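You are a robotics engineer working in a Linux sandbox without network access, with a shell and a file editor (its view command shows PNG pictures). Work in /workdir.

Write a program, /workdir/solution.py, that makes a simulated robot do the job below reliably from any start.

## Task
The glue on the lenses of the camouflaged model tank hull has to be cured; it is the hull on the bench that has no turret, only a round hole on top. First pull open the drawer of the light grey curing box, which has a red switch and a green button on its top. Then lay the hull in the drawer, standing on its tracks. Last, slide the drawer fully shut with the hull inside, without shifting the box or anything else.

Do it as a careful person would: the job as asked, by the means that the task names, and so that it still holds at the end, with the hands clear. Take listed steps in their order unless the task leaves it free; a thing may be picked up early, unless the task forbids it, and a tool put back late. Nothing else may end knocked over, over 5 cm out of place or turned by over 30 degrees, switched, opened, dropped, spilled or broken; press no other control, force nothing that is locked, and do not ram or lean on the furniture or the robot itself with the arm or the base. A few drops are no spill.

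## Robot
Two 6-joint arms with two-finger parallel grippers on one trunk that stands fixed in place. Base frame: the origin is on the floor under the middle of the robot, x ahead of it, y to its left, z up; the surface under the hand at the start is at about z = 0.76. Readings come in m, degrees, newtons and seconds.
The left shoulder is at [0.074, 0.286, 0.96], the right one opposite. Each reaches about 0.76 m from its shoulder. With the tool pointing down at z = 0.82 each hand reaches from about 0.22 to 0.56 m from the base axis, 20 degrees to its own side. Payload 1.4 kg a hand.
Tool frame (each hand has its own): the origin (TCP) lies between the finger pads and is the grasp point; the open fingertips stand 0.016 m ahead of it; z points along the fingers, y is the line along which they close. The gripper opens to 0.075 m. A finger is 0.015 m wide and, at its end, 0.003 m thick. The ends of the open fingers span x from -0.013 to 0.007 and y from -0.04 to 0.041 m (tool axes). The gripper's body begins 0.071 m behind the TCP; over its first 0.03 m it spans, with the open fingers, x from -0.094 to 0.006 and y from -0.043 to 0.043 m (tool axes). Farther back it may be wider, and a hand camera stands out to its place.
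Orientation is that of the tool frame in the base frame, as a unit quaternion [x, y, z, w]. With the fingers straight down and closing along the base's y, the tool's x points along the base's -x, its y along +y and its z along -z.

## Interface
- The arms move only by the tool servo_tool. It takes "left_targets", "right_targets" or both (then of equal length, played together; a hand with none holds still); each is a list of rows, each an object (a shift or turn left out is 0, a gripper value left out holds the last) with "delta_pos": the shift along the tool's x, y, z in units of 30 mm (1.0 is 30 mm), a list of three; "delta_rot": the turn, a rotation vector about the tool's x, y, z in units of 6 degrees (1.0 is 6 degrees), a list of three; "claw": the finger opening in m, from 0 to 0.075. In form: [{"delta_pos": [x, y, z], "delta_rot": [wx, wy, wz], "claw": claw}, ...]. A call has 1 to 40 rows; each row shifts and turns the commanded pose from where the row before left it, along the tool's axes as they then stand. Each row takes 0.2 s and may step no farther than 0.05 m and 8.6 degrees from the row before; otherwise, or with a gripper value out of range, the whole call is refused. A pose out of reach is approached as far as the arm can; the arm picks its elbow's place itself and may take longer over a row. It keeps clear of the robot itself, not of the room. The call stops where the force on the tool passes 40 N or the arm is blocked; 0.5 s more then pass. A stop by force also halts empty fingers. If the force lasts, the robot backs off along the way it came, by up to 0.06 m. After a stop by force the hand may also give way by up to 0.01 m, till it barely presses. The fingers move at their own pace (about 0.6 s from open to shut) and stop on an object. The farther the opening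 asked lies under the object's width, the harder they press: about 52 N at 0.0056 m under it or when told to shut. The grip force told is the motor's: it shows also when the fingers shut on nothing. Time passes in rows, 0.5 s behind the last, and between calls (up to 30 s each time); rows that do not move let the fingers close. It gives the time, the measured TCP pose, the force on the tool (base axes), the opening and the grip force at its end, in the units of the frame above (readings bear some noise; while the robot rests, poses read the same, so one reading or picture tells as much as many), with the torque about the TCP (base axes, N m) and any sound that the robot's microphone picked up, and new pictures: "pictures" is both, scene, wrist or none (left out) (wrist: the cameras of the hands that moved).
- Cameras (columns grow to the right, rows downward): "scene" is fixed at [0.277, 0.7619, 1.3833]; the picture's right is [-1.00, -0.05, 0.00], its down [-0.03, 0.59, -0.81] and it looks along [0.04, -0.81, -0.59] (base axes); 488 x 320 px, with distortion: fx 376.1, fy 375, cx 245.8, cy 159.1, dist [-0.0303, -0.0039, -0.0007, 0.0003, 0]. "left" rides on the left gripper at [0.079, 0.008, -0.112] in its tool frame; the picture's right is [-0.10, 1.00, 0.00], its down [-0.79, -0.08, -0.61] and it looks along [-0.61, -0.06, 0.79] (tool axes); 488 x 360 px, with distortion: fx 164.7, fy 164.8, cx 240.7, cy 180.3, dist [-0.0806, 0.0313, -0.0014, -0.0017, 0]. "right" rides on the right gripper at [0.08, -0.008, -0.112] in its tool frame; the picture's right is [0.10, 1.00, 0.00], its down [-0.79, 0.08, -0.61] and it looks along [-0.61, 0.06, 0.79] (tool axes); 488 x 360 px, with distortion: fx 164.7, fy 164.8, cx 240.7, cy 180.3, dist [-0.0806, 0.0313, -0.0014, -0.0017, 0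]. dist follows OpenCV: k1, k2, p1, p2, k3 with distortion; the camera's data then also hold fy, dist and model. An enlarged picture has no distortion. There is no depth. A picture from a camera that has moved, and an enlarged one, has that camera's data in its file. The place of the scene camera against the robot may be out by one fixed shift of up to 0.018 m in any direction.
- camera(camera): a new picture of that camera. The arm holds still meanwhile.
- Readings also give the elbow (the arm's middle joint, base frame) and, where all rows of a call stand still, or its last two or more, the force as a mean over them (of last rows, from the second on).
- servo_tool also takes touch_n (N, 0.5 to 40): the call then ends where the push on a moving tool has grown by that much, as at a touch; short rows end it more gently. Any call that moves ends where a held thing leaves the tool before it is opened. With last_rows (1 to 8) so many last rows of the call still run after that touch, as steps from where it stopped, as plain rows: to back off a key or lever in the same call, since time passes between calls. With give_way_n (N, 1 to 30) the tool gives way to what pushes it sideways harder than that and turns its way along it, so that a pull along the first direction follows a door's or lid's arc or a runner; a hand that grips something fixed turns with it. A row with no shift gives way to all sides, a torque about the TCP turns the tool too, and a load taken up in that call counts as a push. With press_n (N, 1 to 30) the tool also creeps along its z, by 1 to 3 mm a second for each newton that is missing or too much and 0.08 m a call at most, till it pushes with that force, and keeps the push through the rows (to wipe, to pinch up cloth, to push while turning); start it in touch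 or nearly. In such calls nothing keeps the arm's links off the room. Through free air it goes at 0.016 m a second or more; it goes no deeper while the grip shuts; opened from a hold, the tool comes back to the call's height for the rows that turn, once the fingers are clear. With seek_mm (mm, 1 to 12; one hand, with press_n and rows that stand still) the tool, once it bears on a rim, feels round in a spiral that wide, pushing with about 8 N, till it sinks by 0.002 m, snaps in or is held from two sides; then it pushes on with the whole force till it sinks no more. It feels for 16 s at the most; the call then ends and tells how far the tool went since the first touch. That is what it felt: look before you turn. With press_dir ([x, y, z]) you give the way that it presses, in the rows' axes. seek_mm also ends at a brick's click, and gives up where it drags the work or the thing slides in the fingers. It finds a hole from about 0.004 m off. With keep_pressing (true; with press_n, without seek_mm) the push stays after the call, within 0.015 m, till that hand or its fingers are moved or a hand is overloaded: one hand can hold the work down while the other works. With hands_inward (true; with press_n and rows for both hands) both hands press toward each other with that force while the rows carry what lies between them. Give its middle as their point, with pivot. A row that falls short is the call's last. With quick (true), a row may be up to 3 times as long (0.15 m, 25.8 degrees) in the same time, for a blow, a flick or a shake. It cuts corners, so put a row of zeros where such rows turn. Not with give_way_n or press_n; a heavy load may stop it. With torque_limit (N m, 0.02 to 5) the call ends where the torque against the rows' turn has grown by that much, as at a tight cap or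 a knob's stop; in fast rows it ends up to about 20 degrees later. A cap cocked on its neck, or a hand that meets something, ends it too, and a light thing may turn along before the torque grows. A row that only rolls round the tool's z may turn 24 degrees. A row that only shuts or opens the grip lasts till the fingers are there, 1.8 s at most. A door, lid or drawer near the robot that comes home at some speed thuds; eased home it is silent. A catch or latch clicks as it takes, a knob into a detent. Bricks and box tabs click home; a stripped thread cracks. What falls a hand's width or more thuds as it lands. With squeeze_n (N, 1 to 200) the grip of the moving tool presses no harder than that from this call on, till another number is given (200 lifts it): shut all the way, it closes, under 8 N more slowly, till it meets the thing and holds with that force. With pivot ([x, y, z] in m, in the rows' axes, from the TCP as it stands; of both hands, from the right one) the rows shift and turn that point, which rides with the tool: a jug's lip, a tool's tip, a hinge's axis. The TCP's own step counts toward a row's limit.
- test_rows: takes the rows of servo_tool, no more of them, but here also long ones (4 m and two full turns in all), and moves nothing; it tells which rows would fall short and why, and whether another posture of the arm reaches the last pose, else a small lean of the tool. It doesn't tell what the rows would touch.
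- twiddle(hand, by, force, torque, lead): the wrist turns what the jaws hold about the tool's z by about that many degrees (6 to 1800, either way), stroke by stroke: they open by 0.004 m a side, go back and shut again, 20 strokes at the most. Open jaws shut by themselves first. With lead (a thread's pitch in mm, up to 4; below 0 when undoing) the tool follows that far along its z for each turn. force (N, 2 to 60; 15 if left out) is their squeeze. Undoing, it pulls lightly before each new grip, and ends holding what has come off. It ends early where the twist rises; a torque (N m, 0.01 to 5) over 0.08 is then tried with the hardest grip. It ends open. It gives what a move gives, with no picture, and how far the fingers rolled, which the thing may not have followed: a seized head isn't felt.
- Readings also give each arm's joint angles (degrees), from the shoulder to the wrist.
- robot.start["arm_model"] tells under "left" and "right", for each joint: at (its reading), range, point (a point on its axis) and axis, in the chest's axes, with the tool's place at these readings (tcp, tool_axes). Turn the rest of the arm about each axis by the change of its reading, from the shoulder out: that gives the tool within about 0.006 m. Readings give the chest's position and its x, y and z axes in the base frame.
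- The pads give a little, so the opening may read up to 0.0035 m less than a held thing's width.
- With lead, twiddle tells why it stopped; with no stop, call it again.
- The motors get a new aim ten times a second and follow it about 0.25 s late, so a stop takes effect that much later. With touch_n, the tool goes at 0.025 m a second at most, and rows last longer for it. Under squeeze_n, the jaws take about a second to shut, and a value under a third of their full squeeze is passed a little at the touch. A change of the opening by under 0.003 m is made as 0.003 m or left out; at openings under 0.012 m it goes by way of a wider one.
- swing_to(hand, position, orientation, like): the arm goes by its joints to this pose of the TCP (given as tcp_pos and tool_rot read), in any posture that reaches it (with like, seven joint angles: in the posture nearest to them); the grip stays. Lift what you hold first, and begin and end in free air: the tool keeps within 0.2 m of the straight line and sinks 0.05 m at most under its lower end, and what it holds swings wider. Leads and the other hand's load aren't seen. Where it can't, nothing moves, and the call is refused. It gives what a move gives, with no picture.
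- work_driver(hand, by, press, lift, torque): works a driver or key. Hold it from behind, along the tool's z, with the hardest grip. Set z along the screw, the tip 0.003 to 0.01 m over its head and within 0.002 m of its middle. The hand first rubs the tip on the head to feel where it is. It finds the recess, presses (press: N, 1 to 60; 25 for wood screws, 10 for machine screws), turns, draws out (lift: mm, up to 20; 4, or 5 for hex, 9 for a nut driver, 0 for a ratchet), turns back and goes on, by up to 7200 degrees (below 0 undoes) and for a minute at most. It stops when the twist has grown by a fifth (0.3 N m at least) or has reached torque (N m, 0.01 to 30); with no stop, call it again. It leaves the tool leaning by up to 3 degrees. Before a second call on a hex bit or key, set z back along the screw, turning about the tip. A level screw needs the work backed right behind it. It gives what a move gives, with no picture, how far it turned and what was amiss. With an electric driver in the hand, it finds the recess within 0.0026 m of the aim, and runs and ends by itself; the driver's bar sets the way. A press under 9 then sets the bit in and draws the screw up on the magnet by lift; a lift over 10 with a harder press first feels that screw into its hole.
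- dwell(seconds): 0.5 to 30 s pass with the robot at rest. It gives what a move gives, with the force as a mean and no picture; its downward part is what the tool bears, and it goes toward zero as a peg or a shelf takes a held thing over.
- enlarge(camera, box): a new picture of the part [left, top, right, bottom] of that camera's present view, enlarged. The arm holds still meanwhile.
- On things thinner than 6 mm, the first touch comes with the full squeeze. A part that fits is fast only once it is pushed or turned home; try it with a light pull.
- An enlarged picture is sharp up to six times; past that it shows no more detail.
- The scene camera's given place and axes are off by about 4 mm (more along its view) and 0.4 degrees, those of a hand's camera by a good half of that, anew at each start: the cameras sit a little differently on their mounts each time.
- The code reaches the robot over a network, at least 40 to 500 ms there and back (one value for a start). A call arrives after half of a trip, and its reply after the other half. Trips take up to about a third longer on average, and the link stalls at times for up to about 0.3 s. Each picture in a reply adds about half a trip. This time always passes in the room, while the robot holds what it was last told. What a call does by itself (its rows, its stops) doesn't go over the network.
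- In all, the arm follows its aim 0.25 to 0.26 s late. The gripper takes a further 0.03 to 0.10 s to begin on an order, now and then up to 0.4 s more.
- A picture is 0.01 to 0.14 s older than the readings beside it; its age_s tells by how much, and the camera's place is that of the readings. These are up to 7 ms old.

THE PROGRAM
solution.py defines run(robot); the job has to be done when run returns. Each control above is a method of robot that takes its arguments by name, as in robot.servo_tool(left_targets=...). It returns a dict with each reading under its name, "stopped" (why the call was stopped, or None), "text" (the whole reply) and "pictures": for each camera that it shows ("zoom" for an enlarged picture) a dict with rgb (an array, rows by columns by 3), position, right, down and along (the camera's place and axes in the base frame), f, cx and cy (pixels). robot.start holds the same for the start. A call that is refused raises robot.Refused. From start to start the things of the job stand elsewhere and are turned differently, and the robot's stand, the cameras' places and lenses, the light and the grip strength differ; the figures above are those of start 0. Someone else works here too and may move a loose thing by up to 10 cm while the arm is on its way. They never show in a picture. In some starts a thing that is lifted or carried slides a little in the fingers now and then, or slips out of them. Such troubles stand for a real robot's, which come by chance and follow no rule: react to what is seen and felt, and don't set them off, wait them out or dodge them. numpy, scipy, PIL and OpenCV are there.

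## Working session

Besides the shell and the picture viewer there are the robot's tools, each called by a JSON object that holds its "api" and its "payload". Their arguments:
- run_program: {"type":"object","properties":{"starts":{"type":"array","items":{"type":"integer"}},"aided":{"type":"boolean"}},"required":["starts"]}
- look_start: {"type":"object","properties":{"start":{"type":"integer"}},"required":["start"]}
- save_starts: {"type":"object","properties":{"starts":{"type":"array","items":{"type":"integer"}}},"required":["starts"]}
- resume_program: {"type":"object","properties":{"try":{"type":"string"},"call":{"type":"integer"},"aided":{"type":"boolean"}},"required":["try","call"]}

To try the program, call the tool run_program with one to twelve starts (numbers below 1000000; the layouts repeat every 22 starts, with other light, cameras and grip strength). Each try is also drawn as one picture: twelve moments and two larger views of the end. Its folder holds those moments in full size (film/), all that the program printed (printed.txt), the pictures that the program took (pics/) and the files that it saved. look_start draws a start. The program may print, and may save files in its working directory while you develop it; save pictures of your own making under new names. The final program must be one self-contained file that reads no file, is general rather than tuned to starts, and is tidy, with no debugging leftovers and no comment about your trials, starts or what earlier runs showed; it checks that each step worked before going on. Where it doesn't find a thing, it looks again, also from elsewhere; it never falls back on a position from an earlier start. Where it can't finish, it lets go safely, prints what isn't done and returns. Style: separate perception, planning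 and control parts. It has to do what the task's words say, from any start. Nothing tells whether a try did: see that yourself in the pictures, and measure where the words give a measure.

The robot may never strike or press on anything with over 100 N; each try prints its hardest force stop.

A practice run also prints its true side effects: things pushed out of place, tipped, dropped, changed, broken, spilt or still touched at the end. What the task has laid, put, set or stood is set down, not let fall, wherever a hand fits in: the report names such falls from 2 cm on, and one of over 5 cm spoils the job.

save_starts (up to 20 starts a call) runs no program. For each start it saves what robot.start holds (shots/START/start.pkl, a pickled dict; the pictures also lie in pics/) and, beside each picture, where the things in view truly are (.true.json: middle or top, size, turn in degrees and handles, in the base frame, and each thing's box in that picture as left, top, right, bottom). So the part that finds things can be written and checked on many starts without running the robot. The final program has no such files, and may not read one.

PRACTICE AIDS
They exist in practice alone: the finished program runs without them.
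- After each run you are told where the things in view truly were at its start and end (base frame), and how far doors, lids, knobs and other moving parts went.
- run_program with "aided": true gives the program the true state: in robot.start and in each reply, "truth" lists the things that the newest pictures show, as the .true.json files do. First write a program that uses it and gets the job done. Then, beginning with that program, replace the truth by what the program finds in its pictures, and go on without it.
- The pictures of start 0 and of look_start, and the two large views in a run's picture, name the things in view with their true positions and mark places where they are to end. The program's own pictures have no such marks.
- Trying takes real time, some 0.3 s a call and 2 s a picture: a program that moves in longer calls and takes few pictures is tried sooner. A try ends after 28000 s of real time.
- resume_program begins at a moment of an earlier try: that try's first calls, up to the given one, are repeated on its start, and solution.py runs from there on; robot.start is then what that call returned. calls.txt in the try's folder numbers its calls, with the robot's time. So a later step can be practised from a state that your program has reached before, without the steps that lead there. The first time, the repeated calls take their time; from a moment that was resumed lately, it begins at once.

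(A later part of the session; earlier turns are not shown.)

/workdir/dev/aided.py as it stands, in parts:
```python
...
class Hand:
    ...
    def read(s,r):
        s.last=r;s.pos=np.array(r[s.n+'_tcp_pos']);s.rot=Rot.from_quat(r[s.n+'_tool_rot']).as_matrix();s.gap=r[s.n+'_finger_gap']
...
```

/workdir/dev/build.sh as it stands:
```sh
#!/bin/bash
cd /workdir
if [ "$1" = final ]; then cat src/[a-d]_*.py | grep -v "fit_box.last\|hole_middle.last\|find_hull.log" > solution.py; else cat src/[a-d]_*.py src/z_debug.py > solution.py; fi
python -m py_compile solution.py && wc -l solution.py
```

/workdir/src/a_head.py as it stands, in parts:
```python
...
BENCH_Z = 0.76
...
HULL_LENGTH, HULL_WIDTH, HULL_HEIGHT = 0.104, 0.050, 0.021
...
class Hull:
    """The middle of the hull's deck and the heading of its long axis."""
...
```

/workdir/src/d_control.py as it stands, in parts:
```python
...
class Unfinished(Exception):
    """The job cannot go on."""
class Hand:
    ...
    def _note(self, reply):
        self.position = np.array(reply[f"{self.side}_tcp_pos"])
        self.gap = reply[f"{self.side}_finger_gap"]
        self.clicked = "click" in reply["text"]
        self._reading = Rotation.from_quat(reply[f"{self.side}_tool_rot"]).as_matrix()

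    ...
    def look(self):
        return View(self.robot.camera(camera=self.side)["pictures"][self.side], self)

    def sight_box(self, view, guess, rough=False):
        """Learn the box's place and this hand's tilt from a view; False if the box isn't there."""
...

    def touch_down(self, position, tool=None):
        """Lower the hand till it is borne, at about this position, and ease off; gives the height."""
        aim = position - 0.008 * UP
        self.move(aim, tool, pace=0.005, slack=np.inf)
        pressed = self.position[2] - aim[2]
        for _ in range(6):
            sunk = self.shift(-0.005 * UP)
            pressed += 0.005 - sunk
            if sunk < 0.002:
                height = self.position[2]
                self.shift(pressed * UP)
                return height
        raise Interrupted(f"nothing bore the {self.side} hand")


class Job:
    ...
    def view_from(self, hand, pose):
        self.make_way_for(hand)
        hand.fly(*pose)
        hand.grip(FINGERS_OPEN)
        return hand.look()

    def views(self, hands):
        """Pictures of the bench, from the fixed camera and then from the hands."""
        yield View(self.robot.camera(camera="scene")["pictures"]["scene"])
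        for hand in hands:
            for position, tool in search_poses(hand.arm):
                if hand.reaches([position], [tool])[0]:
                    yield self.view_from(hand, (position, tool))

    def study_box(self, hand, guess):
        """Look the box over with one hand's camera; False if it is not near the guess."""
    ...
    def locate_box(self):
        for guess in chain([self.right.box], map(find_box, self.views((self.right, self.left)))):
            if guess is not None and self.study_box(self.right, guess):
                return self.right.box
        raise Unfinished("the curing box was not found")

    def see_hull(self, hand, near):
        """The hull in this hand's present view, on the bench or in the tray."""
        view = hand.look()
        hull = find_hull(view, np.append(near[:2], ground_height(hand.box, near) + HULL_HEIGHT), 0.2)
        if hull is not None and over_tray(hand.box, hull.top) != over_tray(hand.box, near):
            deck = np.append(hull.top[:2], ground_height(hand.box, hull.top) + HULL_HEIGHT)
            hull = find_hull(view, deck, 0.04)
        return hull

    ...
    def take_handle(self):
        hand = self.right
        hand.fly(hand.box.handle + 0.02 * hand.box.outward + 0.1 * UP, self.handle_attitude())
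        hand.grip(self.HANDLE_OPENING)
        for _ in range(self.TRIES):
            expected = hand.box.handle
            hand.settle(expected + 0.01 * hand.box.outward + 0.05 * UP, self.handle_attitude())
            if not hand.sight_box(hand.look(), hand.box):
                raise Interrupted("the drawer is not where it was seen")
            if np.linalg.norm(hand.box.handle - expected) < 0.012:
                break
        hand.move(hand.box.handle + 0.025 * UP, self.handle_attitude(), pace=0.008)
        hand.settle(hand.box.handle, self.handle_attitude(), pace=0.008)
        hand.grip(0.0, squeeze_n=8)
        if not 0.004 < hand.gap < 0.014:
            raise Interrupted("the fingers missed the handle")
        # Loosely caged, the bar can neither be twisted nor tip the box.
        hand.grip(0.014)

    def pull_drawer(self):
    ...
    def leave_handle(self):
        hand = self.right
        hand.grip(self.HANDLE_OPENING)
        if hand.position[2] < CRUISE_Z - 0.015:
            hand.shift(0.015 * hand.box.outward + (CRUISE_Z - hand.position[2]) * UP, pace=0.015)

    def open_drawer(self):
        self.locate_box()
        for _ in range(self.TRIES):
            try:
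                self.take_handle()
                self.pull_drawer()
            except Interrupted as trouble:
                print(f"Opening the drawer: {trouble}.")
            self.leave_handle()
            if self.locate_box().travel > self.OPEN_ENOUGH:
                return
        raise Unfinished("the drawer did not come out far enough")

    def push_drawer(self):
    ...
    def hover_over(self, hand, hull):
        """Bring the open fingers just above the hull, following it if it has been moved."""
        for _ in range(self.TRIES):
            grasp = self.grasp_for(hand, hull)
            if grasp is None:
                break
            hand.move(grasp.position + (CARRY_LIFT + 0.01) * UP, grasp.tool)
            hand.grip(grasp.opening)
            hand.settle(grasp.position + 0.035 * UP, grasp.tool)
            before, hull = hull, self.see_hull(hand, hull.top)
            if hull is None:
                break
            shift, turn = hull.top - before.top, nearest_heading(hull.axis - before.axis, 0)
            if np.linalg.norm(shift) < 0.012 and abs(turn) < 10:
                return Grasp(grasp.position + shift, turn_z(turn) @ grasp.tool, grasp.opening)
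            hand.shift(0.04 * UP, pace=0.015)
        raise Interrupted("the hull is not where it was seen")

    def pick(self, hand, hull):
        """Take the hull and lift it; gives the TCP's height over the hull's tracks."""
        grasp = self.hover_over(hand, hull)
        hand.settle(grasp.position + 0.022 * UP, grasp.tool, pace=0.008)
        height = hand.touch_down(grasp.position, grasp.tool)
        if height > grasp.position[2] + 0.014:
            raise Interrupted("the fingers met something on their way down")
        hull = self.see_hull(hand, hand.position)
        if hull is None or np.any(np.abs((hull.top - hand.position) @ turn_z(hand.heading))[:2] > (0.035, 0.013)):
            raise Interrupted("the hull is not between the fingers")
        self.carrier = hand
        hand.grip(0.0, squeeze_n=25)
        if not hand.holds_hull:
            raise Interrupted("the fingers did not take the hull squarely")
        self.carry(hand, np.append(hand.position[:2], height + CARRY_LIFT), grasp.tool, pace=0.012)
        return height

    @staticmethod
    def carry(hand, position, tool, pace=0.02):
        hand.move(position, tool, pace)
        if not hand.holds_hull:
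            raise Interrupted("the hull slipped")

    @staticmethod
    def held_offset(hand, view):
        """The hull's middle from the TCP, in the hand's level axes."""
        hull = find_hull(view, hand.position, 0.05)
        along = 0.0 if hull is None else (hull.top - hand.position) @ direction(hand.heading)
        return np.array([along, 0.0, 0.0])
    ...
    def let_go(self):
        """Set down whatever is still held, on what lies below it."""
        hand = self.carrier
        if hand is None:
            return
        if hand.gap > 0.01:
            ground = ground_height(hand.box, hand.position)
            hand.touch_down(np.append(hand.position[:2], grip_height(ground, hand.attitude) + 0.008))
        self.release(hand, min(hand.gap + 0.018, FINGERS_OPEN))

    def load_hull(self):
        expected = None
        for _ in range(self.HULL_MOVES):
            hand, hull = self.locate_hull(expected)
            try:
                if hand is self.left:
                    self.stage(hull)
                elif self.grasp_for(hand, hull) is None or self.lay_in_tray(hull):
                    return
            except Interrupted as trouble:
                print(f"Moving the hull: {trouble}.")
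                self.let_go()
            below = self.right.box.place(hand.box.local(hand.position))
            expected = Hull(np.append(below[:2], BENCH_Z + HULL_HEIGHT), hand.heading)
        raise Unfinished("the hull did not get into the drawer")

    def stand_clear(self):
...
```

View /workdir/dev/v.png

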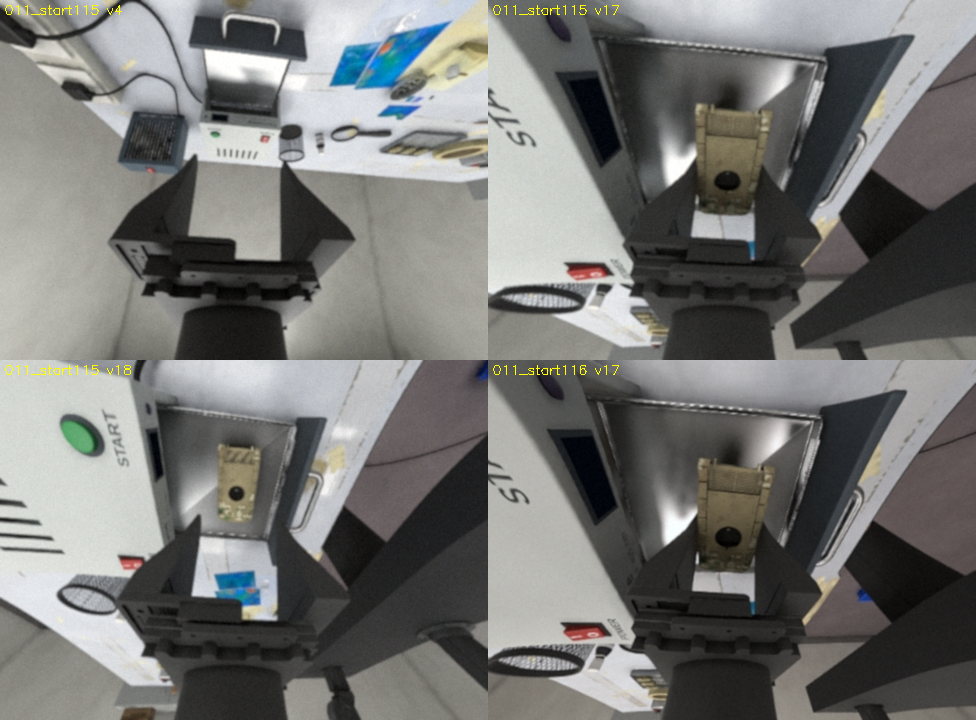

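```bash
cd /workdir && python - <<'E'
import re
p='src/d_control.py'
s=open(p).read()
def rep(a,b,n=1):
    global s
    assert s.count(a)==n,(a,s.count(a))
    s=s.replace(a,b)
rep('''    def touch_down(self, position, tool=None):''','''    def wait(self):
        self._note(self.robot.dwell(seconds=1.0))

    def touch_down(self, position, tool=None):''')
rep('''        if hand.gap > 0.01:
            ground''','''        hand.wait()     # fingers that have lost their hold take a moment to shut
        if hand.gap > 0.01:
            ground''')
rep('''        self.locate_box()
        for _ in range(self.TRIES):
            try:
                self.take_handle()
                self.pull_drawer()
            except Interrupted as trouble:
                print(f"Opening the drawer: {trouble}.")
            self.leave_handle()
            if self.locate_box().travel > self.OPEN_ENOUGH:
                return
        raise Unfinished("the drawer did not come out far enough")
''','''        tries = self.TRIES
        while self.locate_box().travel < self.OPEN_ENOUGH:
            if tries == 0:
                raise Unfinished("the drawer did not come out far enough")
            tries -= 1
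            try:
                self.take_handle()
                self.pull_drawer()
            except Interrupted as trouble:
                print(f"Opening the drawer: {trouble}.")
            self.leave_handle()
''')
rep('''    def see_hull(self, hand, near):
        """The hull in this hand's present view, on the bench or in the tray."""
        view = hand.look()
''','''    @staticmethod
    def see_hull(hand, view, near):
        """The hull in a hand's view, on the bench or in the tray."""
''')
rep('''                self.view_from(hand, (position, tool))
                hull = self.see_hull(hand, near)
''','''                hull = self.see_hull(hand, self.view_from(hand, (position, tool)), near)
''')
rep('self.see_hull(hand, hull.top)','self.see_hull(hand, hand.look(), hull.top)')
rep('''        hull = self.see_hull(hand, hand.position)
        if hull is None or''','''        hull = self.see_hull(hand, hand.look(), hand.position)
        if hull is None or''')
rep('''        hand.sight_box(hand.look(), hand.box)
        hull = self.see_hull(hand, hand.position)
''','''        view = hand.look()
        hand.sight_box(view, hand.box)
        hull = self.see_hull(hand, view, hand.position)
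''')
rep('''Hull(np.append(below[:2], BENCH_Z + HULL_HEIGHT), hand.heading)
''','''Hull(np.append(below[:2], BENCH_Z + HULL_HEIGHT), hand.heading)
            self.open_drawer()
''')
open(p,'w').write(s)
E
dev/build.sh
```

```text
1208 solution.py
```

{"api": "run_program", "payload": {"starts": [114,117,118,119,120,121]}}

```text
start 114: the program ran to its end; ended at 173 s after 106 calls; force stops 0; side effects: none; picture: runs/012_start114/film.png
truly, at the start (base frame, m): curing box drawer middle [0.649, -0.28, 0.782], slid to 0.0 (shut 0.0, open 0.15); model tank hull middle [0.405, 0.294, 0.771], turned 174.0 degrees; black tweezers leaf middle [0.372, 0.02, 0.764], turned to -0.0 degrees (shut 0.0, open 2.0); black tweezers middle [0.377, 0.028, 0.764], turned 82.0 degrees; model road wheel middle [0.366, -0.068, 0.762], turned 50.0 degrees; model road wheel middle [0.38, -0.066, 0.762], turned 22.0 degrees; curing box cord middle [0.517, -0.474, 0.775]; curing box start button middle [0.645, -0.34, 0.867], slid to -0.0 (shut 0.0, open 0.004); curing box power switch middle [0.645, -0.215, 0.866], turned to 8.0 degrees (shut 8.0, open -8.0); taped glue stand middle [0.477, 0.111, 0.779], turned -97.0 degrees; holographic foil sheet middle [0.495, 0.009, 0.76], its own corners [[0.432, 0.035, 0.76], [0.449, -0.042, 0.765], [0.558, -0.018, 0.76], [0.541, 0.06, 0.76]], 100% lying open; small parts tin middle [0.53, 0.084, 0.769], turned -90.0 degrees; used foil sheet middle [0.51, -0.062, 0.76], its own corners [[0.459, -0.043, 0.76], [0.473, -0.101, 0.76], [0.56, -0.081, 0.76], [0.547, -0.022, 0.76]], 100% lying open; curing box middle [0.7, -0.28, 0.812], turned -90.0 degrees; fume fan cord middle [0.615, -0.507, 0.779]; foil snippet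 middle [0.565, 0.138, 0.76], its own corners [[0.555, 0.142, 0.76], [0.557, 0.13, 0.76], [0.575, 0.134, 0.76], [0.573, 0.146, 0.76]], 100% lying open
truly, at the end (base frame, m): curing box drawer middle [0.649, -0.28, 0.782], slid to 0.0 (shut 0.0, open 0.15); model tank hull middle [0.665, -0.279, 0.783], turned 1.0 degrees; nearly empty bag of model parts middle [0.475, 0.504, 0.765]; curing box cord middle [0.517, -0.474, 0.775]; curing box start button middle [0.645, -0.34, 0.867], slid to -0.0 (shut 0.0, open 0.004); taped glue stand middle [0.477, 0.111, 0.779], turned -97.0 degrees; show case hood middle [0.47, 0.62, 0.794], turned -93.0 degrees; outlet box switch middle [0.4, -0.645, 0.801], turned to -8.0 degrees (shut 8.0, open -8.0); curing box power switch middle [0.645, -0.215, 0.866], turned to 8.0 degrees (shut 8.0, open -8.0); model road wheel middle [0.366, -0.068, 0.762], turned 50.0 degrees; model road wheel middle [0.38, -0.066, 0.762], turned 22.0 degrees; foil snippet middle [0.566, 0.158, 0.76], its own corners [[0.558, 0.167, 0.76], [0.556, 0.151, 0.76], [0.574, 0.149, 0.76], [0.576, 0.165, 0.76]], 100% lying open; curing box plug middle [0.485, -0.645, 0.812], turned 180.0 degrees; show case middle [0.47, 0.62, 0.766], turned -93.0 degrees; dusting brush middle [0.612, 0.495, 0.765], turned -86.0 degrees; foil snippet middle [0.565, 0.138, 0.76], its own corners [[0.555, 0.142, 0.76], [0.557, 0.13, 0.76], [0.575, 0.134, 0.76], [0.573, 0.146, 0.76]], 100% lying open
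truly, parts that move: curing box drawer slides from 0 (shut) to 150 (open) mm: 0 at the start, 0 to 137.1 on the way, 0 at the end; black tweezers leaf turns from 0 (shut) to 2 (open) degrees: -0 at the start, -0 to -0 on the way, -0 at the end; curing box start button slides from 0 (shut) to 4 (open) mm: -0 at the start, -0 to -0 on the way, -0 at the end; curing box power switch turns from 8 (shut) to -8 (open) degrees: 8 at the start, 8 to 8 on the way, 8 at the end; fume fan switch turns from 8 (shut) to -8 (open) degrees: 8 at the start, 8 to 8 on the way, 8 at the end; fan rotor turns from 0 (shut) to 360 (open) degrees: 0 at the start, 0 to 0 on the way, 0 at the end; top bench pedestal drawer slides from 0 (shut) to 455 (open) mm: 0 at the start, 0 to 0 on the way, 0 at the end; outlet box switch turns from 8 (shut) to -8 (open) degrees: -8 at the start, -8 to -8 on the way, -8 at the end
Done: the hull stands in the shut drawer.

start 117: the program ran to its end; ended at 173 s after 110 calls; force stops 0; side effects: none; picture: runs/012_start117/film.png
truly, at the start (base frame, m): curing box drawer middle [0.649, -0.23, 0.782], slid to 0.0 (shut 0.0, open 0.15); model tank hull middle [0.502, 0.272, 0.771], turned 15.0 degrees; black tweezers leaf middle [0.372, 0.07, 0.764], turned to -0.0 degrees (shut 0.0, open 2.0); black tweezers middle [0.377, 0.078, 0.764], turned 82.0 degrees; outlet box switch middle [0.4, -0.595, 0.801], turned to -8.0 degrees (shut 8.0, open -8.0); holographic foil sheet middle [0.495, 0.059, 0.76], its own corners [[0.432, 0.085, 0.76], [0.449, 0.008, 0.765], [0.558, 0.032, 0.76], [0.541, 0.11, 0.76]], 100% lying open; taped glue stand middle [0.477, 0.161, 0.779], turned -97.0 degrees; used foil sheet middle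 [0.51, -0.012, 0.76], its own corners [[0.459, 0.007, 0.76], [0.473, -0.051, 0.76], [0.56, -0.031, 0.76], [0.547, 0.028, 0.76]], 100% lying open; small parts tin middle [0.53, 0.134, 0.769], turned -90.0 degrees; curing box plug middle [0.485, -0.595, 0.812], turned 180.0 degrees; curing box cord middle [0.517, -0.424, 0.775]; foil snippet middle [0.565, 0.188, 0.76], its own corners [[0.555, 0.192, 0.76], [0.557, 0.18, 0.76], [0.575, 0.184, 0.76], [0.573, 0.196, 0.76]], 100% lying open; foil snippet middle [0.566, 0.208, 0.76], its own corners [[0.558, 0.217, 0.76], [0.556, 0.201, 0.76], [0.574, 0.199, 0.76], [0.576, 0.215, 0.76]], 100% lying open; foil offcut middle [0.608, 0.201, 0.76], its own corners [[0.58, 0.241, 0.76], [0.589, 0.157, 0.76], [0.633, 0.161, 0.76], [0.635, 0.247, 0.76]], 100% lying open; fume fan plug middle [0.59, -0.595, 0.812], turned 180.0 degrees; curing box power switch middle [0.645, -0.165, 0.866], turned to 8.0 degrees (shut 8.0, open -8.0)
truly, at the end (base frame, m): curing box drawer middle [0.649, -0.23, 0.782], slid to 0.0 (shut 0.0, open 0.15); model tank hull middle [0.666, -0.225, 0.783], turned 0.0 degrees; curing box cord middle [0.517, -0.424, 0.775]; outlet box switch middle [0.4, -0.595, 0.801], turned to -8.0 degrees (shut 8.0, open -8.0); taped glue stand middle [0.477, 0.161, 0.779], turned -97.0 degrees; curing box plug middle [0.485, -0.595, 0.812], turned 180.0 degrees; curing box start button middle [0.645, -0.29, 0.867], slid to -0.0 (shut 0.0, open 0.004); model stowage box middle [0.555, 0.23, 0.761], turned 20.0 degrees; foil snippet middle [0.566, 0.208, 0.76], its own corners [[0.558, 0.217, 0.76], [0.556, 0.201, 0.76], [0.574, 0.199, 0.76], [0.576, 0.215, 0.76]], 100% lying open; black tweezers leaf middle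 [0.372, 0.07, 0.764], turned to -0.0 degrees (shut 0.0, open 2.0); black tweezers middle [0.377, 0.078, 0.764], turned 82.0 degrees; foil snippet middle [0.565, 0.188, 0.76], its own corners [[0.555, 0.192, 0.76], [0.557, 0.18, 0.76], [0.575, 0.184, 0.76], [0.573, 0.196, 0.76]], 100% lying open; fume fan cord middle [0.615, -0.457, 0.779]; small parts tin middle [0.53, 0.134, 0.769], turned -90.0 degrees; curing box power switch middle [0.645, -0.165, 0.866], turned to 8.0 degrees (shut 8.0, open -8.0); foil offcut middle [0.608, 0.201, 0.76], its own corners [[0.58, 0.241, 0.76], [0.589, 0.157, 0.76], [0.633, 0.161, 0.76], [0.635, 0.247, 0.76]], 100% lying open
truly, parts that move: curing box drawer slides from 0 (shut) to 150 (open) mm: 0 at the start, 0 to 139.2 on the way, 0 at the end; black tweezers leaf turns from 0 (shut) to 2 (open) degrees: -0 at the start, -0 to -0 on the way, -0 at the end; outlet box switch turns from 8 (shut) to -8 (open) degrees: -8 at the start, -8 to -8 on the way, -8 at the end; curing box power switch turns from 8 (shut) to -8 (open) degrees: 8 at the start, 8 to 8 on the way, 8 at the end; curing box start button slides from 0 (shut) to 4 (open) mm: -0 at the start, -0 to -0 on the way, -0 at the end; fume fan switch turns from 8 (shut) to -8 (open) degrees: 8 at the start, 8 to 8 on the way, 8 at the end; fan rotor turns from 0 (shut) to 360 (open) degrees: 0 at the start, 0 to 0 on the way, 0 at the end; top bench pedestal drawer slides from 0 (shut) to 455 (open) mm: 0 at the start, 0 to 0 on the way, 0 at the end
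Done: the hull stands in the shut drawer.

start 118: the program ran to its end; ended at 247 s after 178 calls; force stops 0; side effects: none; picture: runs/012_start118/film.png
truly, at the start (base frame, m): curing box drawer middle [0.599, -0.23, 0.782], slid to 0.0 (shut 0.0, open 0.15); model tank hull middle [0.558, 0.315, 0.771], turned -3.0 degrees; curing box cord middle [0.467, -0.424, 0.775]; curing box start button middle [0.595, -0.29, 0.867], slid to -0.0 (shut 0.0, open 0.004); black tweezers leaf middle [0.322, 0.07, 0.764], turned to -0.0 degrees (shut 0.0, open 2.0); black tweezers middle [0.327, 0.078, 0.764], turned 82.0 degrees; model road wheel middle [0.316, -0.018, 0.762], turned 50.0 degrees; model road wheel middle [0.33, -0.016, 0.762], turned 22.0 degrees; fume fan cord middle [0.565, -0.457, 0.779]; glue needle middle [0.429, 0.159, 0.795], turned -90.0 degrees; curing box middle [0.65, -0.23, 0.812], turned -90.0 degrees; clear backing film middle [0.388, 0.004, 0.76], its own corners [[0.371, 0.026, 0.76], [0.384, -0.023, 0.76], [0.405, -0.017, 0.76], [0.392, 0.031, 0.76]], 100% lying open; taped glue stand middle [0.427, 0.161, 0.779], turned -97.0 degrees; holographic foil sheet middle [0.445, 0.059, 0.76], its own corners [[0.382, 0.085, 0.76], [0.399, 0.008, 0.765], [0.508, 0.032, 0.76], [0.491, 0.11, 0.76]], 100% lying open; curing box plug middle [0.435, -0.595, 0.812], turned 180.0 degrees; outlet box switch middle [0.35, -0.595, 0.801], turned to -8.0 degrees (shut 8.0, open -8.0)
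truly, at the end (base frame, m): curing box drawer middle [0.598, -0.234, 0.782], slid to 0.0 (shut 0.0, open 0.15); model tank hull middle [0.624, -0.233, 0.783], turned 3.0 degrees; curing box cord middle [0.47, -0.425, 0.775]; curing box start button middle [0.598, -0.294, 0.867], slid to -0.0 (shut 0.0, open 0.004); taped glue stand middle [0.427, 0.161, 0.779], turned -97.0 degrees; model stowage box middle [0.505, 0.23, 0.761], turned 20.0 degrees; outlet box switch middle [0.35, -0.595, 0.801], turned to -8.0 degrees (shut 8.0, open -8.0); curing box plug middle [0.435, -0.595, 0.812], turned 180.0 degrees; nearly empty bag of model parts middle [0.425, 0.554, 0.765]; foil snippet middle [0.516, 0.208, 0.76], its own corners [[0.508, 0.217, 0.76], [0.506, 0.201, 0.76], [0.524, 0.199, 0.76], [0.526, 0.215, 0.76]], 100% lying open; fume fan cord middle [0.565, -0.457, 0.779]; curing box power switch middle [0.591, -0.169, 0.866], turned to 8.0 degrees (shut 8.0, open -8.0); small parts tin middle [0.48, 0.134, 0.769], turned -90.0 degrees; foil offcut middle [0.558, 0.201, 0.76], its own corners [[0.53, 0.241, 0.76], [0.539, 0.157, 0.76], [0.583, 0.161, 0.76], [0.585, 0.247, 0.76]], 100% lying open; black tweezers middle [0.327, 0.078, 0.764], turned 82.0 degrees; fume fan plug middle [0.54, -0.595, 0.812], turned 180.0 degrees
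truly, parts that move: curing box drawer slides from 0 (shut) to 150 (open) mm: 0 at the start, 0 to 149.5 on the way, 0 at the end; curing box start button slides from 0 (shut) to 4 (open) mm: -0 at the start, -0 to -0 on the way, -0 at the end; black tweezers leaf turns from 0 (shut) to 2 (open) degrees: -0 at the start, -0 to -0 on the way, -0 at the end; outlet box switch turns from 8 (shut) to -8 (open) degrees: -8 at the start, -8 to -8 on the way, -8 at the end; fume fan switch turns from 8 (shut) to -8 (open) degrees: 8 at the start, 8 to 8 on the way, 8 at the end; curing box power switch turns from 8 (shut) to -8 (open) degrees: 8 at the start, 8 to 8 on the way, 8 at the end; fan rotor turns from 0 (shut) to 360 (open) degrees: 0 at the start, 0 to 0 on the way, 0 at the end; top bench pedestal drawer slides from 0 (shut) to 455 (open) mm: 0 at the start, 0 to 0 on the way, 0 at the end
Moving the hull: the right hand stopped: stopped in row 1 (right hand): the held thing left the tool; the commanded pose is now the measured one.
Moving the hull: the right hand stopped: stopped in row 2 (right hand): the arm was blocked (hand on something outside); the commanded pose is now the measured one.
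Moving the hull: the right hand stopped: stopped in row 1 (right hand): the held thing left the tool; the commanded pose is now the measured one.
Moving the hull: the right hand stopped: stopped in row 4 (right hand): the held thing left the tool; the commanded pose is now the measured one.
Done: the hull stands in the shut drawer.

start 119: the program ran to its end; ended at 151 s after 101 calls; force stops 0; side effects: none; picture: runs/012_start119/film.png
truly, at the start (base frame, m): curing box drawer middle [0.549, -0.23, 0.782], slid to 0.0 (shut 0.0, open 0.15); model tank hull middle [0.345, 0.304, 0.771], turned 101.0 degrees; black tweezers middle [0.277, 0.078, 0.764], turned 82.0 degrees; black tweezers leaf middle [0.272, 0.07, 0.764], turned to -0.0 degrees (shut 0.0, open 2.0); model road wheel middle [0.28, -0.016, 0.762], turned 22.0 degrees; model road wheel middle [0.266, -0.018, 0.762], turned 50.0 degrees; holographic foil sheet middle [0.395, 0.059, 0.76], its own corners [[0.332, 0.085, 0.76], [0.349, 0.008, 0.765], [0.458, 0.032, 0.76], [0.441, 0.11, 0.76]], 100% lying open; used foil sheet middle [0.41, -0.012, 0.76], its own corners [[0.359, 0.007, 0.76], [0.373, -0.051, 0.76], [0.46, -0.031, 0.76], [0.447, 0.028, 0.76]], 100% lying open; taped glue stand middle [0.377, 0.161, 0.779], turned -97.0 degrees; small parts tin middle [0.43, 0.134, 0.769], turned -90.0 degrees; curing box start button middle [0.545, -0.29, 0.867], slid to -0.0 (shut 0.0, open 0.004); curing box power switch middle [0.545, -0.165, 0.866], turned to 8.0 degrees (shut 8.0, open -8.0); foil snippet middle [0.465, 0.188, 0.76], its own corners [[0.455, 0.192, 0.76], [0.457, 0.18, 0.76], [0.475, 0.184, 0.76], [0.473, 0.196, 0.76]], 100% lying open; curing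 box cord middle [0.417, -0.424, 0.775]; foil snippet middle [0.466, 0.208, 0.76], its own corners [[0.458, 0.217, 0.76], [0.456, 0.201, 0.76], [0.474, 0.199, 0.76], [0.476, 0.215, 0.76]], 100% lying open; foil offcut middle [0.508, 0.201, 0.76], its own corners [[0.48, 0.241, 0.76], [0.489, 0.157, 0.76], [0.533, 0.161, 0.76], [0.535, 0.247, 0.76]], 100% lying open
truly, at the end (base frame, m): curing box drawer middle [0.549, -0.23, 0.782], slid to 0.0 (shut 0.0, open 0.15); model tank hull middle [0.565, -0.231, 0.783], turned 1.0 degrees; curing box cord middle [0.417, -0.424, 0.775]; curing box start button middle [0.545, -0.29, 0.867], slid to -0.0 (shut 0.0, open 0.004); glue needle middle [0.379, 0.159, 0.795], turned -90.0 degrees; taped glue stand middle [0.377, 0.161, 0.779], turned -97.0 degrees; fume fan cord middle [0.515, -0.457, 0.779]; foil snippet middle [0.466, 0.208, 0.76], its own corners [[0.458, 0.217, 0.76], [0.456, 0.201, 0.76], [0.474, 0.199, 0.76], [0.476, 0.215, 0.76]], 100% lying open; curing box plug middle [0.385, -0.595, 0.812], turned 180.0 degrees; foil snippet middle [0.465, 0.188, 0.76], its own corners [[0.455, 0.192, 0.76], [0.457, 0.18, 0.76], [0.475, 0.184, 0.76], [0.473, 0.196, 0.76]], 100% lying open; curing box power switch middle [0.545, -0.165, 0.866], turned to 8.0 degrees (shut 8.0, open -8.0); nearly empty bag of model parts middle [0.375, 0.554, 0.765]; outlet box switch middle [0.3, -0.595, 0.801], turned to -8.0 degrees (shut 8.0, open -8.0); foil offcut middle [0.508, 0.201, 0.76], its own corners [[0.48, 0.241, 0.76], [0.489, 0.157, 0.76], [0.533, 0.161, 0.76], [0.535, 0.247, 0.76]], 100% lying open; small parts tin middle [0.43, 0.134, 0.769], turned -90.0 degrees; model road wheel middle [0.446, 0.142, 0.766], turned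 87.0 degrees
truly, parts that move: curing box drawer slides from 0 (shut) to 150 (open) mm: 0 at the start, 0 to 136.4 on the way, 0 at the end; black tweezers leaf turns from 0 (shut) to 2 (open) degrees: -0 at the start, -0 to -0 on the way, -0 at the end; curing box start button slides from 0 (shut) to 4 (open) mm: -0 at the start, -0 to -0 on the way, -0 at the end; curing box power switch turns from 8 (shut) to -8 (open) degrees: 8 at the start, 8 to 8 on the way, 8 at the end; fume fan switch turns from 8 (shut) to -8 (open) degrees: 8 at the start, 8 to 8 on the way, 8 at the end; outlet box switch turns from 8 (shut) to -8 (open) degrees: -8 at the start, -8 to -8 on the way, -8 at the end
Done: the hull stands in the shut drawer.

start 120: the program ran to its end; ended at 175 s after 104 calls; force stops 0; side effects: none; picture: runs/012_start120/film.png
truly, at the start (base frame, m): curing box drawer middle [0.549, -0.23, 0.782], slid to 0.0 (shut 0.0, open 0.15); model tank hull middle [0.492, 0.35, 0.771], turned -176.0 degrees; black tweezers middle [0.277, 0.078, 0.764], turned 82.0 degrees; black tweezers leaf middle [0.272, 0.07, 0.764], turned to -0.0 degrees (shut 0.0, open 2.0); model road wheel middle [0.28, -0.016, 0.762], turned 22.0 degrees; model road wheel middle [0.266, -0.018, 0.762], turned 50.0 degrees; holographic foil sheet middle [0.395, 0.059, 0.76], its own corners [[0.332, 0.085, 0.76], [0.349, 0.008, 0.765], [0.458, 0.032, 0.76], [0.441, 0.11, 0.76]], 100% lying open; used foil sheet middle [0.41, -0.012, 0.76], its own corners [[0.359, 0.007, 0.76], [0.373, -0.051, 0.76], [0.46, -0.031, 0.76], [0.447, 0.028, 0.76]], 100% lying open; taped glue stand middle [0.377, 0.161, 0.779], turned -97.0 degrees; small parts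 tin middle [0.43, 0.134, 0.769], turned -90.0 degrees; curing box power switch middle [0.545, -0.165, 0.866], turned to 8.0 degrees (shut 8.0, open -8.0); curing box start button middle [0.545, -0.29, 0.867], slid to -0.0 (shut 0.0, open 0.004); foil snippet middle [0.465, 0.188, 0.76], its own corners [[0.455, 0.192, 0.76], [0.457, 0.18, 0.76], [0.475, 0.184, 0.76], [0.473, 0.196, 0.76]], 100% lying open; foil snippet middle [0.466, 0.208, 0.76], its own corners [[0.458, 0.217, 0.76], [0.456, 0.201, 0.76], [0.474, 0.199, 0.76], [0.476, 0.215, 0.76]], 100% lying open; curing box cord middle [0.417, -0.424, 0.775]; curing box middle [0.6, -0.23, 0.812], turned -90.0 degrees
truly, at the end (base frame, m): curing box drawer middle [0.549, -0.23, 0.782], slid to 0.0 (shut 0.0, open 0.15); model tank hull middle [0.567, -0.232, 0.783], turned 0.0 degrees; curing box cord middle [0.417, -0.424, 0.775]; curing box start button middle [0.545, -0.29, 0.867], slid to -0.0 (shut 0.0, open 0.004); taped glue stand middle [0.377, 0.161, 0.779], turned -97.0 degrees; foil snippet middle [0.466, 0.208, 0.76], its own corners [[0.458, 0.217, 0.76], [0.456, 0.201, 0.76], [0.474, 0.199, 0.76], [0.476, 0.215, 0.76]], 100% lying open; fume fan cord middle [0.515, -0.457, 0.779]; foil snippet middle [0.465, 0.188, 0.76], its own corners [[0.455, 0.192, 0.76], [0.457, 0.18, 0.76], [0.475, 0.184, 0.76], [0.473, 0.196, 0.76]], 100% lying open; curing box plug middle [0.385, -0.595, 0.812], turned 180.0 degrees; nearly empty bag of model parts middle [0.375, 0.554, 0.765]; curing box power switch middle [0.545, -0.165, 0.866], turned to 8.0 degrees (shut 8.0, open -8.0); outlet box switch middle [0.3, -0.595, 0.801], turned to -8.0 degrees (shut 8.0, open -8.0); foil offcut middle [0.508, 0.201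, 0.76], its own corners [[0.48, 0.241, 0.76], [0.489, 0.157, 0.76], [0.533, 0.161, 0.76], [0.535, 0.247, 0.76]], 100% lying open; small parts tin middle [0.43, 0.134, 0.769], turned -90.0 degrees; curing box middle [0.6, -0.23, 0.812], turned -90.0 degrees; fume fan plug middle [0.49, -0.595, 0.812], turned 180.0 degrees
truly, parts that move: curing box drawer slides from 0 (shut) to 150 (open) mm: 0 at the start, 0 to 137.4 on the way, 0 at the end; black tweezers leaf turns from 0 (shut) to 2 (open) degrees: -0 at the start, -0 to -0 on the way, -0 at the end; curing box power switch turns from 8 (shut) to -8 (open) degrees: 8 at the start, 8 to 8 on the way, 8 at the end; curing box start button slides from 0 (shut) to 4 (open) mm: -0 at the start, -0 to -0 on the way, -0 at the end; fume fan switch turns from 8 (shut) to -8 (open) degrees: 8 at the start, 8 to 8 on the way, 8 at the end; fan rotor turns from 0 (shut) to 360 (open) degrees: 0 at the start, 0 to 0 on the way, 0 at the end; outlet box switch turns from 8 (shut) to -8 (open) degrees: -8 at the start, -8 to -8 on the way, -8 at the end
Done: the hull stands in the shut drawer.

start 121: the program ran to its end; ended at 435 s after 306 calls; force stops 0; side effects: none; picture: runs/012_start121/film.png
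truly, at the start (base frame, m): curing box drawer middle [0.649, -0.23, 0.782], slid to 0.0 (shut 0.0, open 0.15); model tank hull middle [0.545, 0.338, 0.771], turned 21.0 degrees; black tweezers leaf middle [0.372, 0.07, 0.764], turned to -0.0 degrees (shut 0.0, open 2.0); black tweezers middle [0.377, 0.078, 0.764], turned 82.0 degrees; holographic foil sheet middle [0.495, 0.059, 0.76], its own corners [[0.432, 0.085, 0.76], [0.449, 0.008, 0.765], [0.558, 0.032, 0.76], [0.541, 0.11, 0.76]], 100% lying open; taped glue stand middle [0.477, 0.161, 0.779], turned -97.0 degrees; used foil sheet middle [0.51, -0.012, 0.76], its own corners [[0.459, 0.007, 0.76], [0.473, -0.051, 0.76], [0.56, -0.031, 0.76], [0.547, 0.028, 0.76]], 100% lying open; curing box cord middle [0.517, -0.424, 0.775]; small parts tin middle [0.53, 0.134, 0.769], turned -90.0 degrees; curing box start button middle [0.645, -0.29, 0.867], slid to -0.0 (shut 0.0, open 0.004); curing box power switch middle [0.645, -0.165, 0.866], turned to 8.0 degrees (shut 8.0, open -8.0); foil snippet middle [0.566, 0.208, 0.76], its own corners [[0.558, 0.217, 0.76], [0.556, 0.201, 0.76], [0.574, 0.199, 0.76], [0.576, 0.215, 0.76]], 100% lying open; curing box middle [0.7, -0.23, 0.812], turned -90.0 degrees; outlet box switch middle [0.4, -0.595, 0.801], turned to -8.0 degrees (shut 8.0, open -8.0); fume fan cord middle [0.615, -0.457, 0.779]; curing box plug middle [0.485, -0.595, 0.812], turned 180.0 degrees
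truly, at the end (base frame, m): curing box drawer middle [0.51, -0.23, 0.782], slid to 0.1388 (shut 0.0, open 0.15); model tank hull middle [0.49, -0.066, 0.771], turned 72.0 degrees; drawer top [0.542, -0.23, 0.769], turned -90.0 degrees; curing box cord middle [0.517, -0.424, 0.775]; outlet box switch middle [0.4, -0.595, 0.801], turned to -8.0 degrees (shut 8.0, open -8.0); taped glue stand middle [0.477, 0.161, 0.779], turned -97.0 degrees; curing box plug middle [0.485, -0.595, 0.812], turned 180.0 degrees; nearly empty bag of model parts middle [0.475, 0.554, 0.765]; curing box start button middle [0.645, -0.29, 0.867], slid to -0.0 (shut 0.0, open 0.004); rolled tape scrap middle [0.512, 0.166, 0.762], turned 7.0 degrees; foil snippet middle [0.566, 0.208, 0.76], its own corners [[0.558, 0.217, 0.76], [0.556, 0.201, 0.76], [0.574, 0.199, 0.76], [0.576, 0.215, 0.76]], 100% lying open; model hatch middle [0.527, 0.148, 0.765], turned 40.0 degrees; black tweezers leaf middle [0.372, 0.07, 0.764], turned to -0.0 degrees (shut 0.0, open 2.0); black tweezers middle [0.377, 0.078, 0.764], turned 82.0 degrees; model hatch middle [0.524, 0.138, 0.765], turned 7.0 degrees; fume fan cord middle [0.615, -0.457, 0.779]
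truly, parts that move: curing box drawer slides from 0 (shut) to 150 (open) mm: 0 at the start, 0 to 138.8 on the way, 138.8 at the end; black tweezers leaf turns from 0 (shut) to 2 (open) degrees: -0 at the start, -0 to -0 on the way, -0 at the end; curing box start button slides from 0 (shut) to 4 (open) mm: -0 at the start, -0 to -0 on the way, -0 at the end; curing box power switch turns from 8 (shut) to -8 (open) degrees: 8 at the start, 8 to 8 on the way, 8 at the end; outlet box switch turns from 8 (shut) to -8 (open) degrees: -8 at the start, -8 to -8 on the way, -8 at the end; fume fan switch turns from 8 (shut) to -8 (open) degrees: 8 at the start, 8 to 8 on the way, 8 at the end; fan rotor turns from 0 (shut) to 360 (open) degrees: 0 at the start, 0 to 0 on the way, 0 at the end; top bench pedestal drawer slides from 0 (shut) to 455 (open) mm: 0 at the start, 0 to 0 on the way, 0 at the end
Moving the hull: the right hand fell short of its aim.
Moving the hull: the right hand fell short of its aim.
Moving the hull: the left hand stopped: stopped in row 6 (left hand): the held thing left the tool; the commanded pose is now the measured one.
Moving the hull: the right hand fell short of its aim.
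Not done: lay the hull in it, shut the drawer (the hull did not get into the drawer).
```

```bash
cd /workdir && cat > dev/lg.py <<'E'
import sys,re
d,a,b=sys.argv[1],float(sys.argv[2]),float(sys.argv[3])
t=0
for l in open(f'/workdir/runs/{d}/log.txt'):
    m=re.match(r'\s*(\d+\.\d) [lr] ',l)
    if m: t=float(m.group(1))
    if a<=t<=b:
        l=re.sub(r'(-?\d+)\.\d*(?=[ \]])',r'\1',l[7:]) if m else l.replace('array','')
        l=re.sub(r' +',' ',l).replace('[ ','[').replace('<load_hull','').replace('<run','').replace('the commanded pose is now the measured one','')
        print((f'{t:.0f} ' if m else '')+l.rstrip()[:230])
E
python dev/lg.py 012_start118 105 225
```

```text
105 r [408 -86 797] err [-1 -0 -19] att [-11 0 0] F [-0 3 -2] gap 74 shift<touch_down<pick<lay_in_tray
 find_hull v17 (([409.8, -90.2, 781. ]), 169) 1.6/0.93
 grip 0.0 -> 11.8 0.9 [408.1 -98.5 798.1]
 grip 0.018 -> 18.0 0.1 [408.4 -96.7 798.9]
112 r [405 -98 881] err [-3 -2 -8] att [-11 -1 -1] F [3 1 -1] gap 18 shift<rise<release<let_go
115 r [370 -229 1055] err [-0 1 5] att [0 35 0] F [3 3 3] gap 18 fly<view_from<study_box<locate_box
 grip 0.075 -> 75.0 0.0 [370.6 -229.9 1055.8]
 find_box v18 [669.5 -231.1 760.5] head 1.8 travel 0.0
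 fit_box v18 [658.2 -232.4 769.7] head 1.9 travel 145.5 tilt [-0.4 -0.3] score 114 panel 0.84
120 r [389 -108 917] err [-2 -2 1] att [29 18 -0] F [-5 -4 -2] gap 75 fly<view_from<study_hull<locate_hull
 find_hull v19 (([406.6, -108. , 781. ]), 171) 1.7/0.76
122 r [407 -106 861] err [0 1 0] att [-7 0 0 ] F [-8 -3 -0] gap 75 hover_over<pick<lay_in_tray
123 r [410 -105 842] err [3 2 26] att [-8 0 0] F [0 2 12] gap 75 settle<hover_over<pick<lay_in_tray
124 r [410 -105 841] err [3 2 25] att [-9 1 0] F [2 1 23] gap 75 settle<hover_over<pick<lay_in_tray
125 r [407 -106 834] err [0 1 18] att [-9 0 0] F [-2 0 31 ] gap 75 settle<hover_over<pick<lay_in_tray
126 r [401 -108 845] err [-5 -0 29] att [-9 -0 -0] F [-0 -0 5] gap 75 settle<hover_over<pick<lay_in_tray stopped in row 2 (right hand): the arm was blocked (hand on something outside);  ['stops so far: 1', 'stopped in row 2 (right han
128 r [402 -107 869] err [1 1 -20] att [-9 -0 -0] F [-0 -0 -3] gap 75 shift<rise<fly<view_from ['stops so far: 1']
130 r [367 -241 1058] err [-0 0 5] att [1 36 -0] F [0 1 1] gap 75 fly<view_from<study_box<locate_box ['stops so far: 1']
 find_box v20 [673.7 -231. 760.5] head 3.0 travel 0.0
 fit_box v20 [657.6 -231.9 770. ] head 2.0 travel 152.5 tilt [0.2 0.1] score 108 panel 0.77
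133 r [385 -119 918] err [-3 -3 2] att [29 18 -0] F [-4 -3 -1] gap 75 fly<view_from<study_hull<locate_hull ['stops so far: 1']
 find_hull v21 (([405.8, -107.4, 781. ]), 171) 1.7/0.76
135 r [427 -106 862] err [1 4 1] att [-7 0 0 ] F [-8 -3 -1] gap 75 hover_over<pick<lay_in_tray ['stops so far: 1']
 grip 0.066 -> 66.0 0.0 [427.4 -106. 862.2]
138 r [427 -108 820] err [1 2 4] att [-9 0 0] F [-0 0 1] gap 66 settle<hover_over<pick<lay_in_tray ['stops so far: 1']
138 r [425 -110 815 ] err [-0 -0 -1 ] att [-9 -0 0 ] F [-0 -0 0] gap 66 settle<hover_over<pick<lay_in_tray ['stops so far: 1']
 find_hull v22 (([403. , -114.9, 781. ]), 169) 1.4/0.91
140 r [422 -118 801] err [-0 -0 -1] att [-10 -0 -0] F [2 1 0 ] gap 66 settle<pick<lay_in_tray ['stops so far: 1']
141 r [422 -118 793] err [0 -0 20] att [-11 0 0] F [2 1 11] gap 66 touch_down<pick<lay_in_tray ['stops so far: 1']
142 r [422 -118 793] err [0 0 4] att [-11 0 0] F [3 1 13] gap 66 shift<touch_down<pick<lay_in_tray ['stops so far: 1']
143 r [423 -118 796] err [0 -0 -21] att [-11 0 0 ] F [5 1 3] gap 66 shift<touch_down<pick<lay_in_tray ['stops so far: 1']
 find_hull v23 (([403.3, -115.2, 781. ]), 169) 1.4/0.90
 grip 0.0 -> 15.2 0.1 [423.6 -116.5 798.7]
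 grip 0.018 -> 18.0 0.1 [423.6 -116.1 798.8]
150 r [421 -117 881] err [-2 -0 -8] att [-11 -0 -0 ] F [0 0 -1] gap 18 shift<rise<release<let_go ['stops so far: 1']
152 r [359 -241 1060] err [-1 0 5 ] att [1 36 0] F [3 2 5] gap 18 fly<view_from<study_box<locate_box ['stops so far: 1']
 grip 0.075 -> 75.0 0.0 [359.3 -241.3 1060.8]
 find_box v24 [672. -231. 760.5] head 2.8 travel 0.0
 fit_box v24 [659.2 -232.2 769.6] head 2.2 travel 153.8 tilt [-0. -0.1] score 119 panel 0.91
157 r [408 -127 918 ] err [0 -3 2] att [26 18 -0] F [-1 -0 -0] gap 75 fly<view_from<study_hull<locate_hull ['stops so far: 1']
 find_hull v25 (([403.1, -110.3, 781. ]), 175) 1.6/0.82
159 r [421 -109 861] err [-1 2 0] att [-3 0 -0] F [-7 -2 -2] gap 75 hover_over<pick<lay_in_tray ['stops so far: 1']
 grip 0.066 -> 66.0 0.1 [421.8 -109.2 861.2]
162 r [425 -110 820] err [2 1 4] att [-4 0 0] F [-0 0 1] gap 66 settle<hover_over<pick<lay_in_tray ['stops so far: 1']
162 r [422 -111 815] err [-0 0 -0] att [-5 0 0] F [0 0 1] gap 66 settle<hover_over<pick<lay_in_tray ['stops so far: 1']
 find_hull v26 (([400.5, -116.7, 781. ]), 173) 1.4/0.91
164 r [420 -118 803] err [-0 -0 0] att [-7 -0 -0] F [-4 -0 2] gap 66 settle<pick<lay_in_tray ['stops so far: 1']
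166 r [420 -118 793] err [0 0 20] att [-7 -0 -0] F [3 1 12] gap 66 touch_down<pick<lay_in_tray ['stops so far: 1']
166 r [420 -118 793] err [0 0 4] att [-7 -0 -0] F [2 1 12] gap 66 shift<touch_down<pick<lay_in_tray ['stops so far: 1']
168 r [421 -118 795] err [0 -0 -22] att [-7 -0 -0] F [2 0 2] gap 66 shift<touch_down<pick<lay_in_tray ['stops so far: 1']
 find_hull v27 (([400.4, -116.5, 781. ]), 173) 1.4/0.90
 grip 0.0 -> 49.0 24.5 [420.8 -119.8 796.4]
170 r [415 -122 815] err [-5 -2 -47] att [-7 -1 -0] F [-0 1 -2] gap 39 carry<pick<lay_in_tray stopped in row 4 (right hand): the held thing left the tool;  ['stops so far: 1', 'stopped in row 4 (right hand): the held thing left the to
 grip 0.018 -> 18.0 0.1 [415.6 -121.6 815.1]
174 r [413 -123 883] err [-1 -1 -6] att [-7 -2 -1] F [-0 0 -3 ] gap 18 shift<rise<release<let_go ['stops so far: 1']
176 r [360 -243 1060] err [-0 0 4] att [2 36 0] F [4 2 3] gap 18 fly<view_from<study_box<locate_box ['stops so far: 1']
 grip 0.075 -> 75.0 0.1 [360.7 -243.6 1061.3]
 find_box v28 [672.2 -229.9 760.5] head 3.6 travel 0.0
 fit_box v28 [658.7 -230.8 769.7] head 2.5 travel 154.0 tilt [0.1 -0. ] score 115 panel 0.88
181 r [397 -133 916] err [-2 -3 1] att [26 18 -0] F [-1 -2 0 ] gap 75 fly<view_from<study_hull<locate_hull ['stops so far: 1']
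 find_hull v29 (([400.3, -113.7, 781. ]), 172) 1.6/0.78
183 r [421 -112 862] err [0 4 1] att [-6 0 0] F [-7 -3 -1] gap 75 hover_over<pick<lay_in_tray ['stops so far: 1']
 grip 0.066 -> 66.0 0.1 [423. -111.2 862.7]
185 r [420 -115 820 ] err [0 1 4 ] att [-7 0 0] F [-1 0 1] gap 66 settle<hover_over<pick<lay_in_tray ['stops so far: 1']
186 r [419 -117 814] err [-0 -1 -1] att [-8 -0 -0] F [0 -0 2 ] gap 66 settle<hover_over<pick<lay_in_tray ['stops so far: 1']
 find_hull v30 (([397.2, -121.1, 781. ]), 171) 1.4/0.89
187 r [417 -124 802] err [0 -0 -0] att [-9 -0 -0] F [-0 0 1] gap 66 settle<pick<lay_in_tray ['stops so far: 1']
189 r [418 -123 793] err [1 0 20] att [-9 0 0] F [-0 0 10] gap 66 touch_down<pick<lay_in_tray ['stops so far: 1']
190 r [418 -123 792] err [0 0 4] att [-9 0 0] F [1 1 11] gap 66 shift<touch_down<pick<lay_in_tray ['stops so far: 1']
191 r [417 -123 795] err [-0 -0 -22] att [-9 -0 0] F [1 1 2] gap 66 shift<touch_down<pick<lay_in_tray ['stops so far: 1']
 find_hull v31 (([397.3, -121.1, 781. ]), 171) 1.4/0.88
 grip 0.0 -> 49.0 23.5 [417.6 -122.5 796.1]
194 r [414 -123 846] err [-2 -0 -16] att [-9 -1 -0] F [-0 -0 -2] gap 49 carry<pick<lay_in_tray ['stops so far: 1']
196 r [413 -68 859] err [1 -1 8] att [-9 -0 -0] F [-8 -5 -2] gap 49 carry<lay_in_tray ['stops so far: 1']
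199 r [469 -66 832] err [-1 -2 -8] att [91 -1 -10] F [4 3 -2 ] gap 49 carry<lay_in_tray ['stops so far: 1']
201 r [479 -236 834] err [0 2 -0] att [93 0 0] F [-5 -1 -2 ] gap 49 carry<lay_in_tray ['stops so far: 1']
 find_hull v32 (([484.5, -259.9, 834.9]), 90) 1.3/0.78
 fit_box v32 [651.8 -227.1 766.4] head 2.7 travel 153.8 tilt [0.2 -0.2] score 61 panel 0.76
203 r [476 -212 827 ] err [4 -1 9] att [93 0 -1] F [0 -0 0] gap 49 settle<set_down<lay_in_tray ['stops so far: 1']
204 r [471 -210 818 ] err [-0 0 0] att [92 -0 -0] F [-1 -0 2] gap 49 settle<set_down<lay_in_tray ['stops so far: 1']
206 r [475 -211 806] err [3 -0 15 ] att [92 -0 -1] F [-3 -1 7] gap 49 touch_down<set_down<lay_in_tray ['stops so far: 1']
207 r [475 -211 806] err [0 0 5 ] att [92 -0 -1] F [1 1 9] gap 49 shift<touch_down<set_down<lay_in_tray ['stops so far: 1']
208 r [473 -211 807] err [-1 -0 -18] att [92 -0 -0] F [-6 -2 0] gap 49 shift<touch_down<set_down<lay_in_tray ['stops so far: 1']
 grip 0.068 -> 68.2 0.0 [474.7 -211.7 807.7]
211 r [471 -214 878] err [-3 -2 -11] att [92 -1 1] F [5 2 -1 ] gap 68 shift<rise<release<set_down ['stops so far: 1']
 fit_box v33 [653.5 -222.7 763.3] head 3.1 travel 149.0 tilt [-0. -0.2] score 75 panel 0.78
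 find_hull v33 (([479.8, -234.6, 796.3]), 93) 1.4/0.91
213 r [344 -238 904] err [1 1 4] att [93 0 -12] F [5 -0 1] gap 68 fly<push_drawer<shut_drawer ['stops so far: 1']
 grip 0.0 -> 0.0 28.5 [343.5 -237.8 904. ]
220 r [345 -237 810 ] err [2 2 3] att [93 0 -13 ] F [-0 -0 2] gap 0 settle<push_drawer<shut_drawer ['stops so far: 1']
221 r [343 -239 806] err [0 0 0] att [92 0 -12] F [-1 0 3] gap 0 settle<push_drawer<shut_drawer ['stops so far: 1']
222 r [362 -240 803] err [-5 -2 -2] att [93 -0 -11 ] F [-4 0 1] gap 0 push_drawer<shut_drawer<<module> ['stops so far: 1']
224 r [381 -239 803] err [-6 -2 -2] att [93 -0 -10] F [-4 -0 0] gap 0 push_drawer<shut_drawer<<module> ['stops so far: 1']
```

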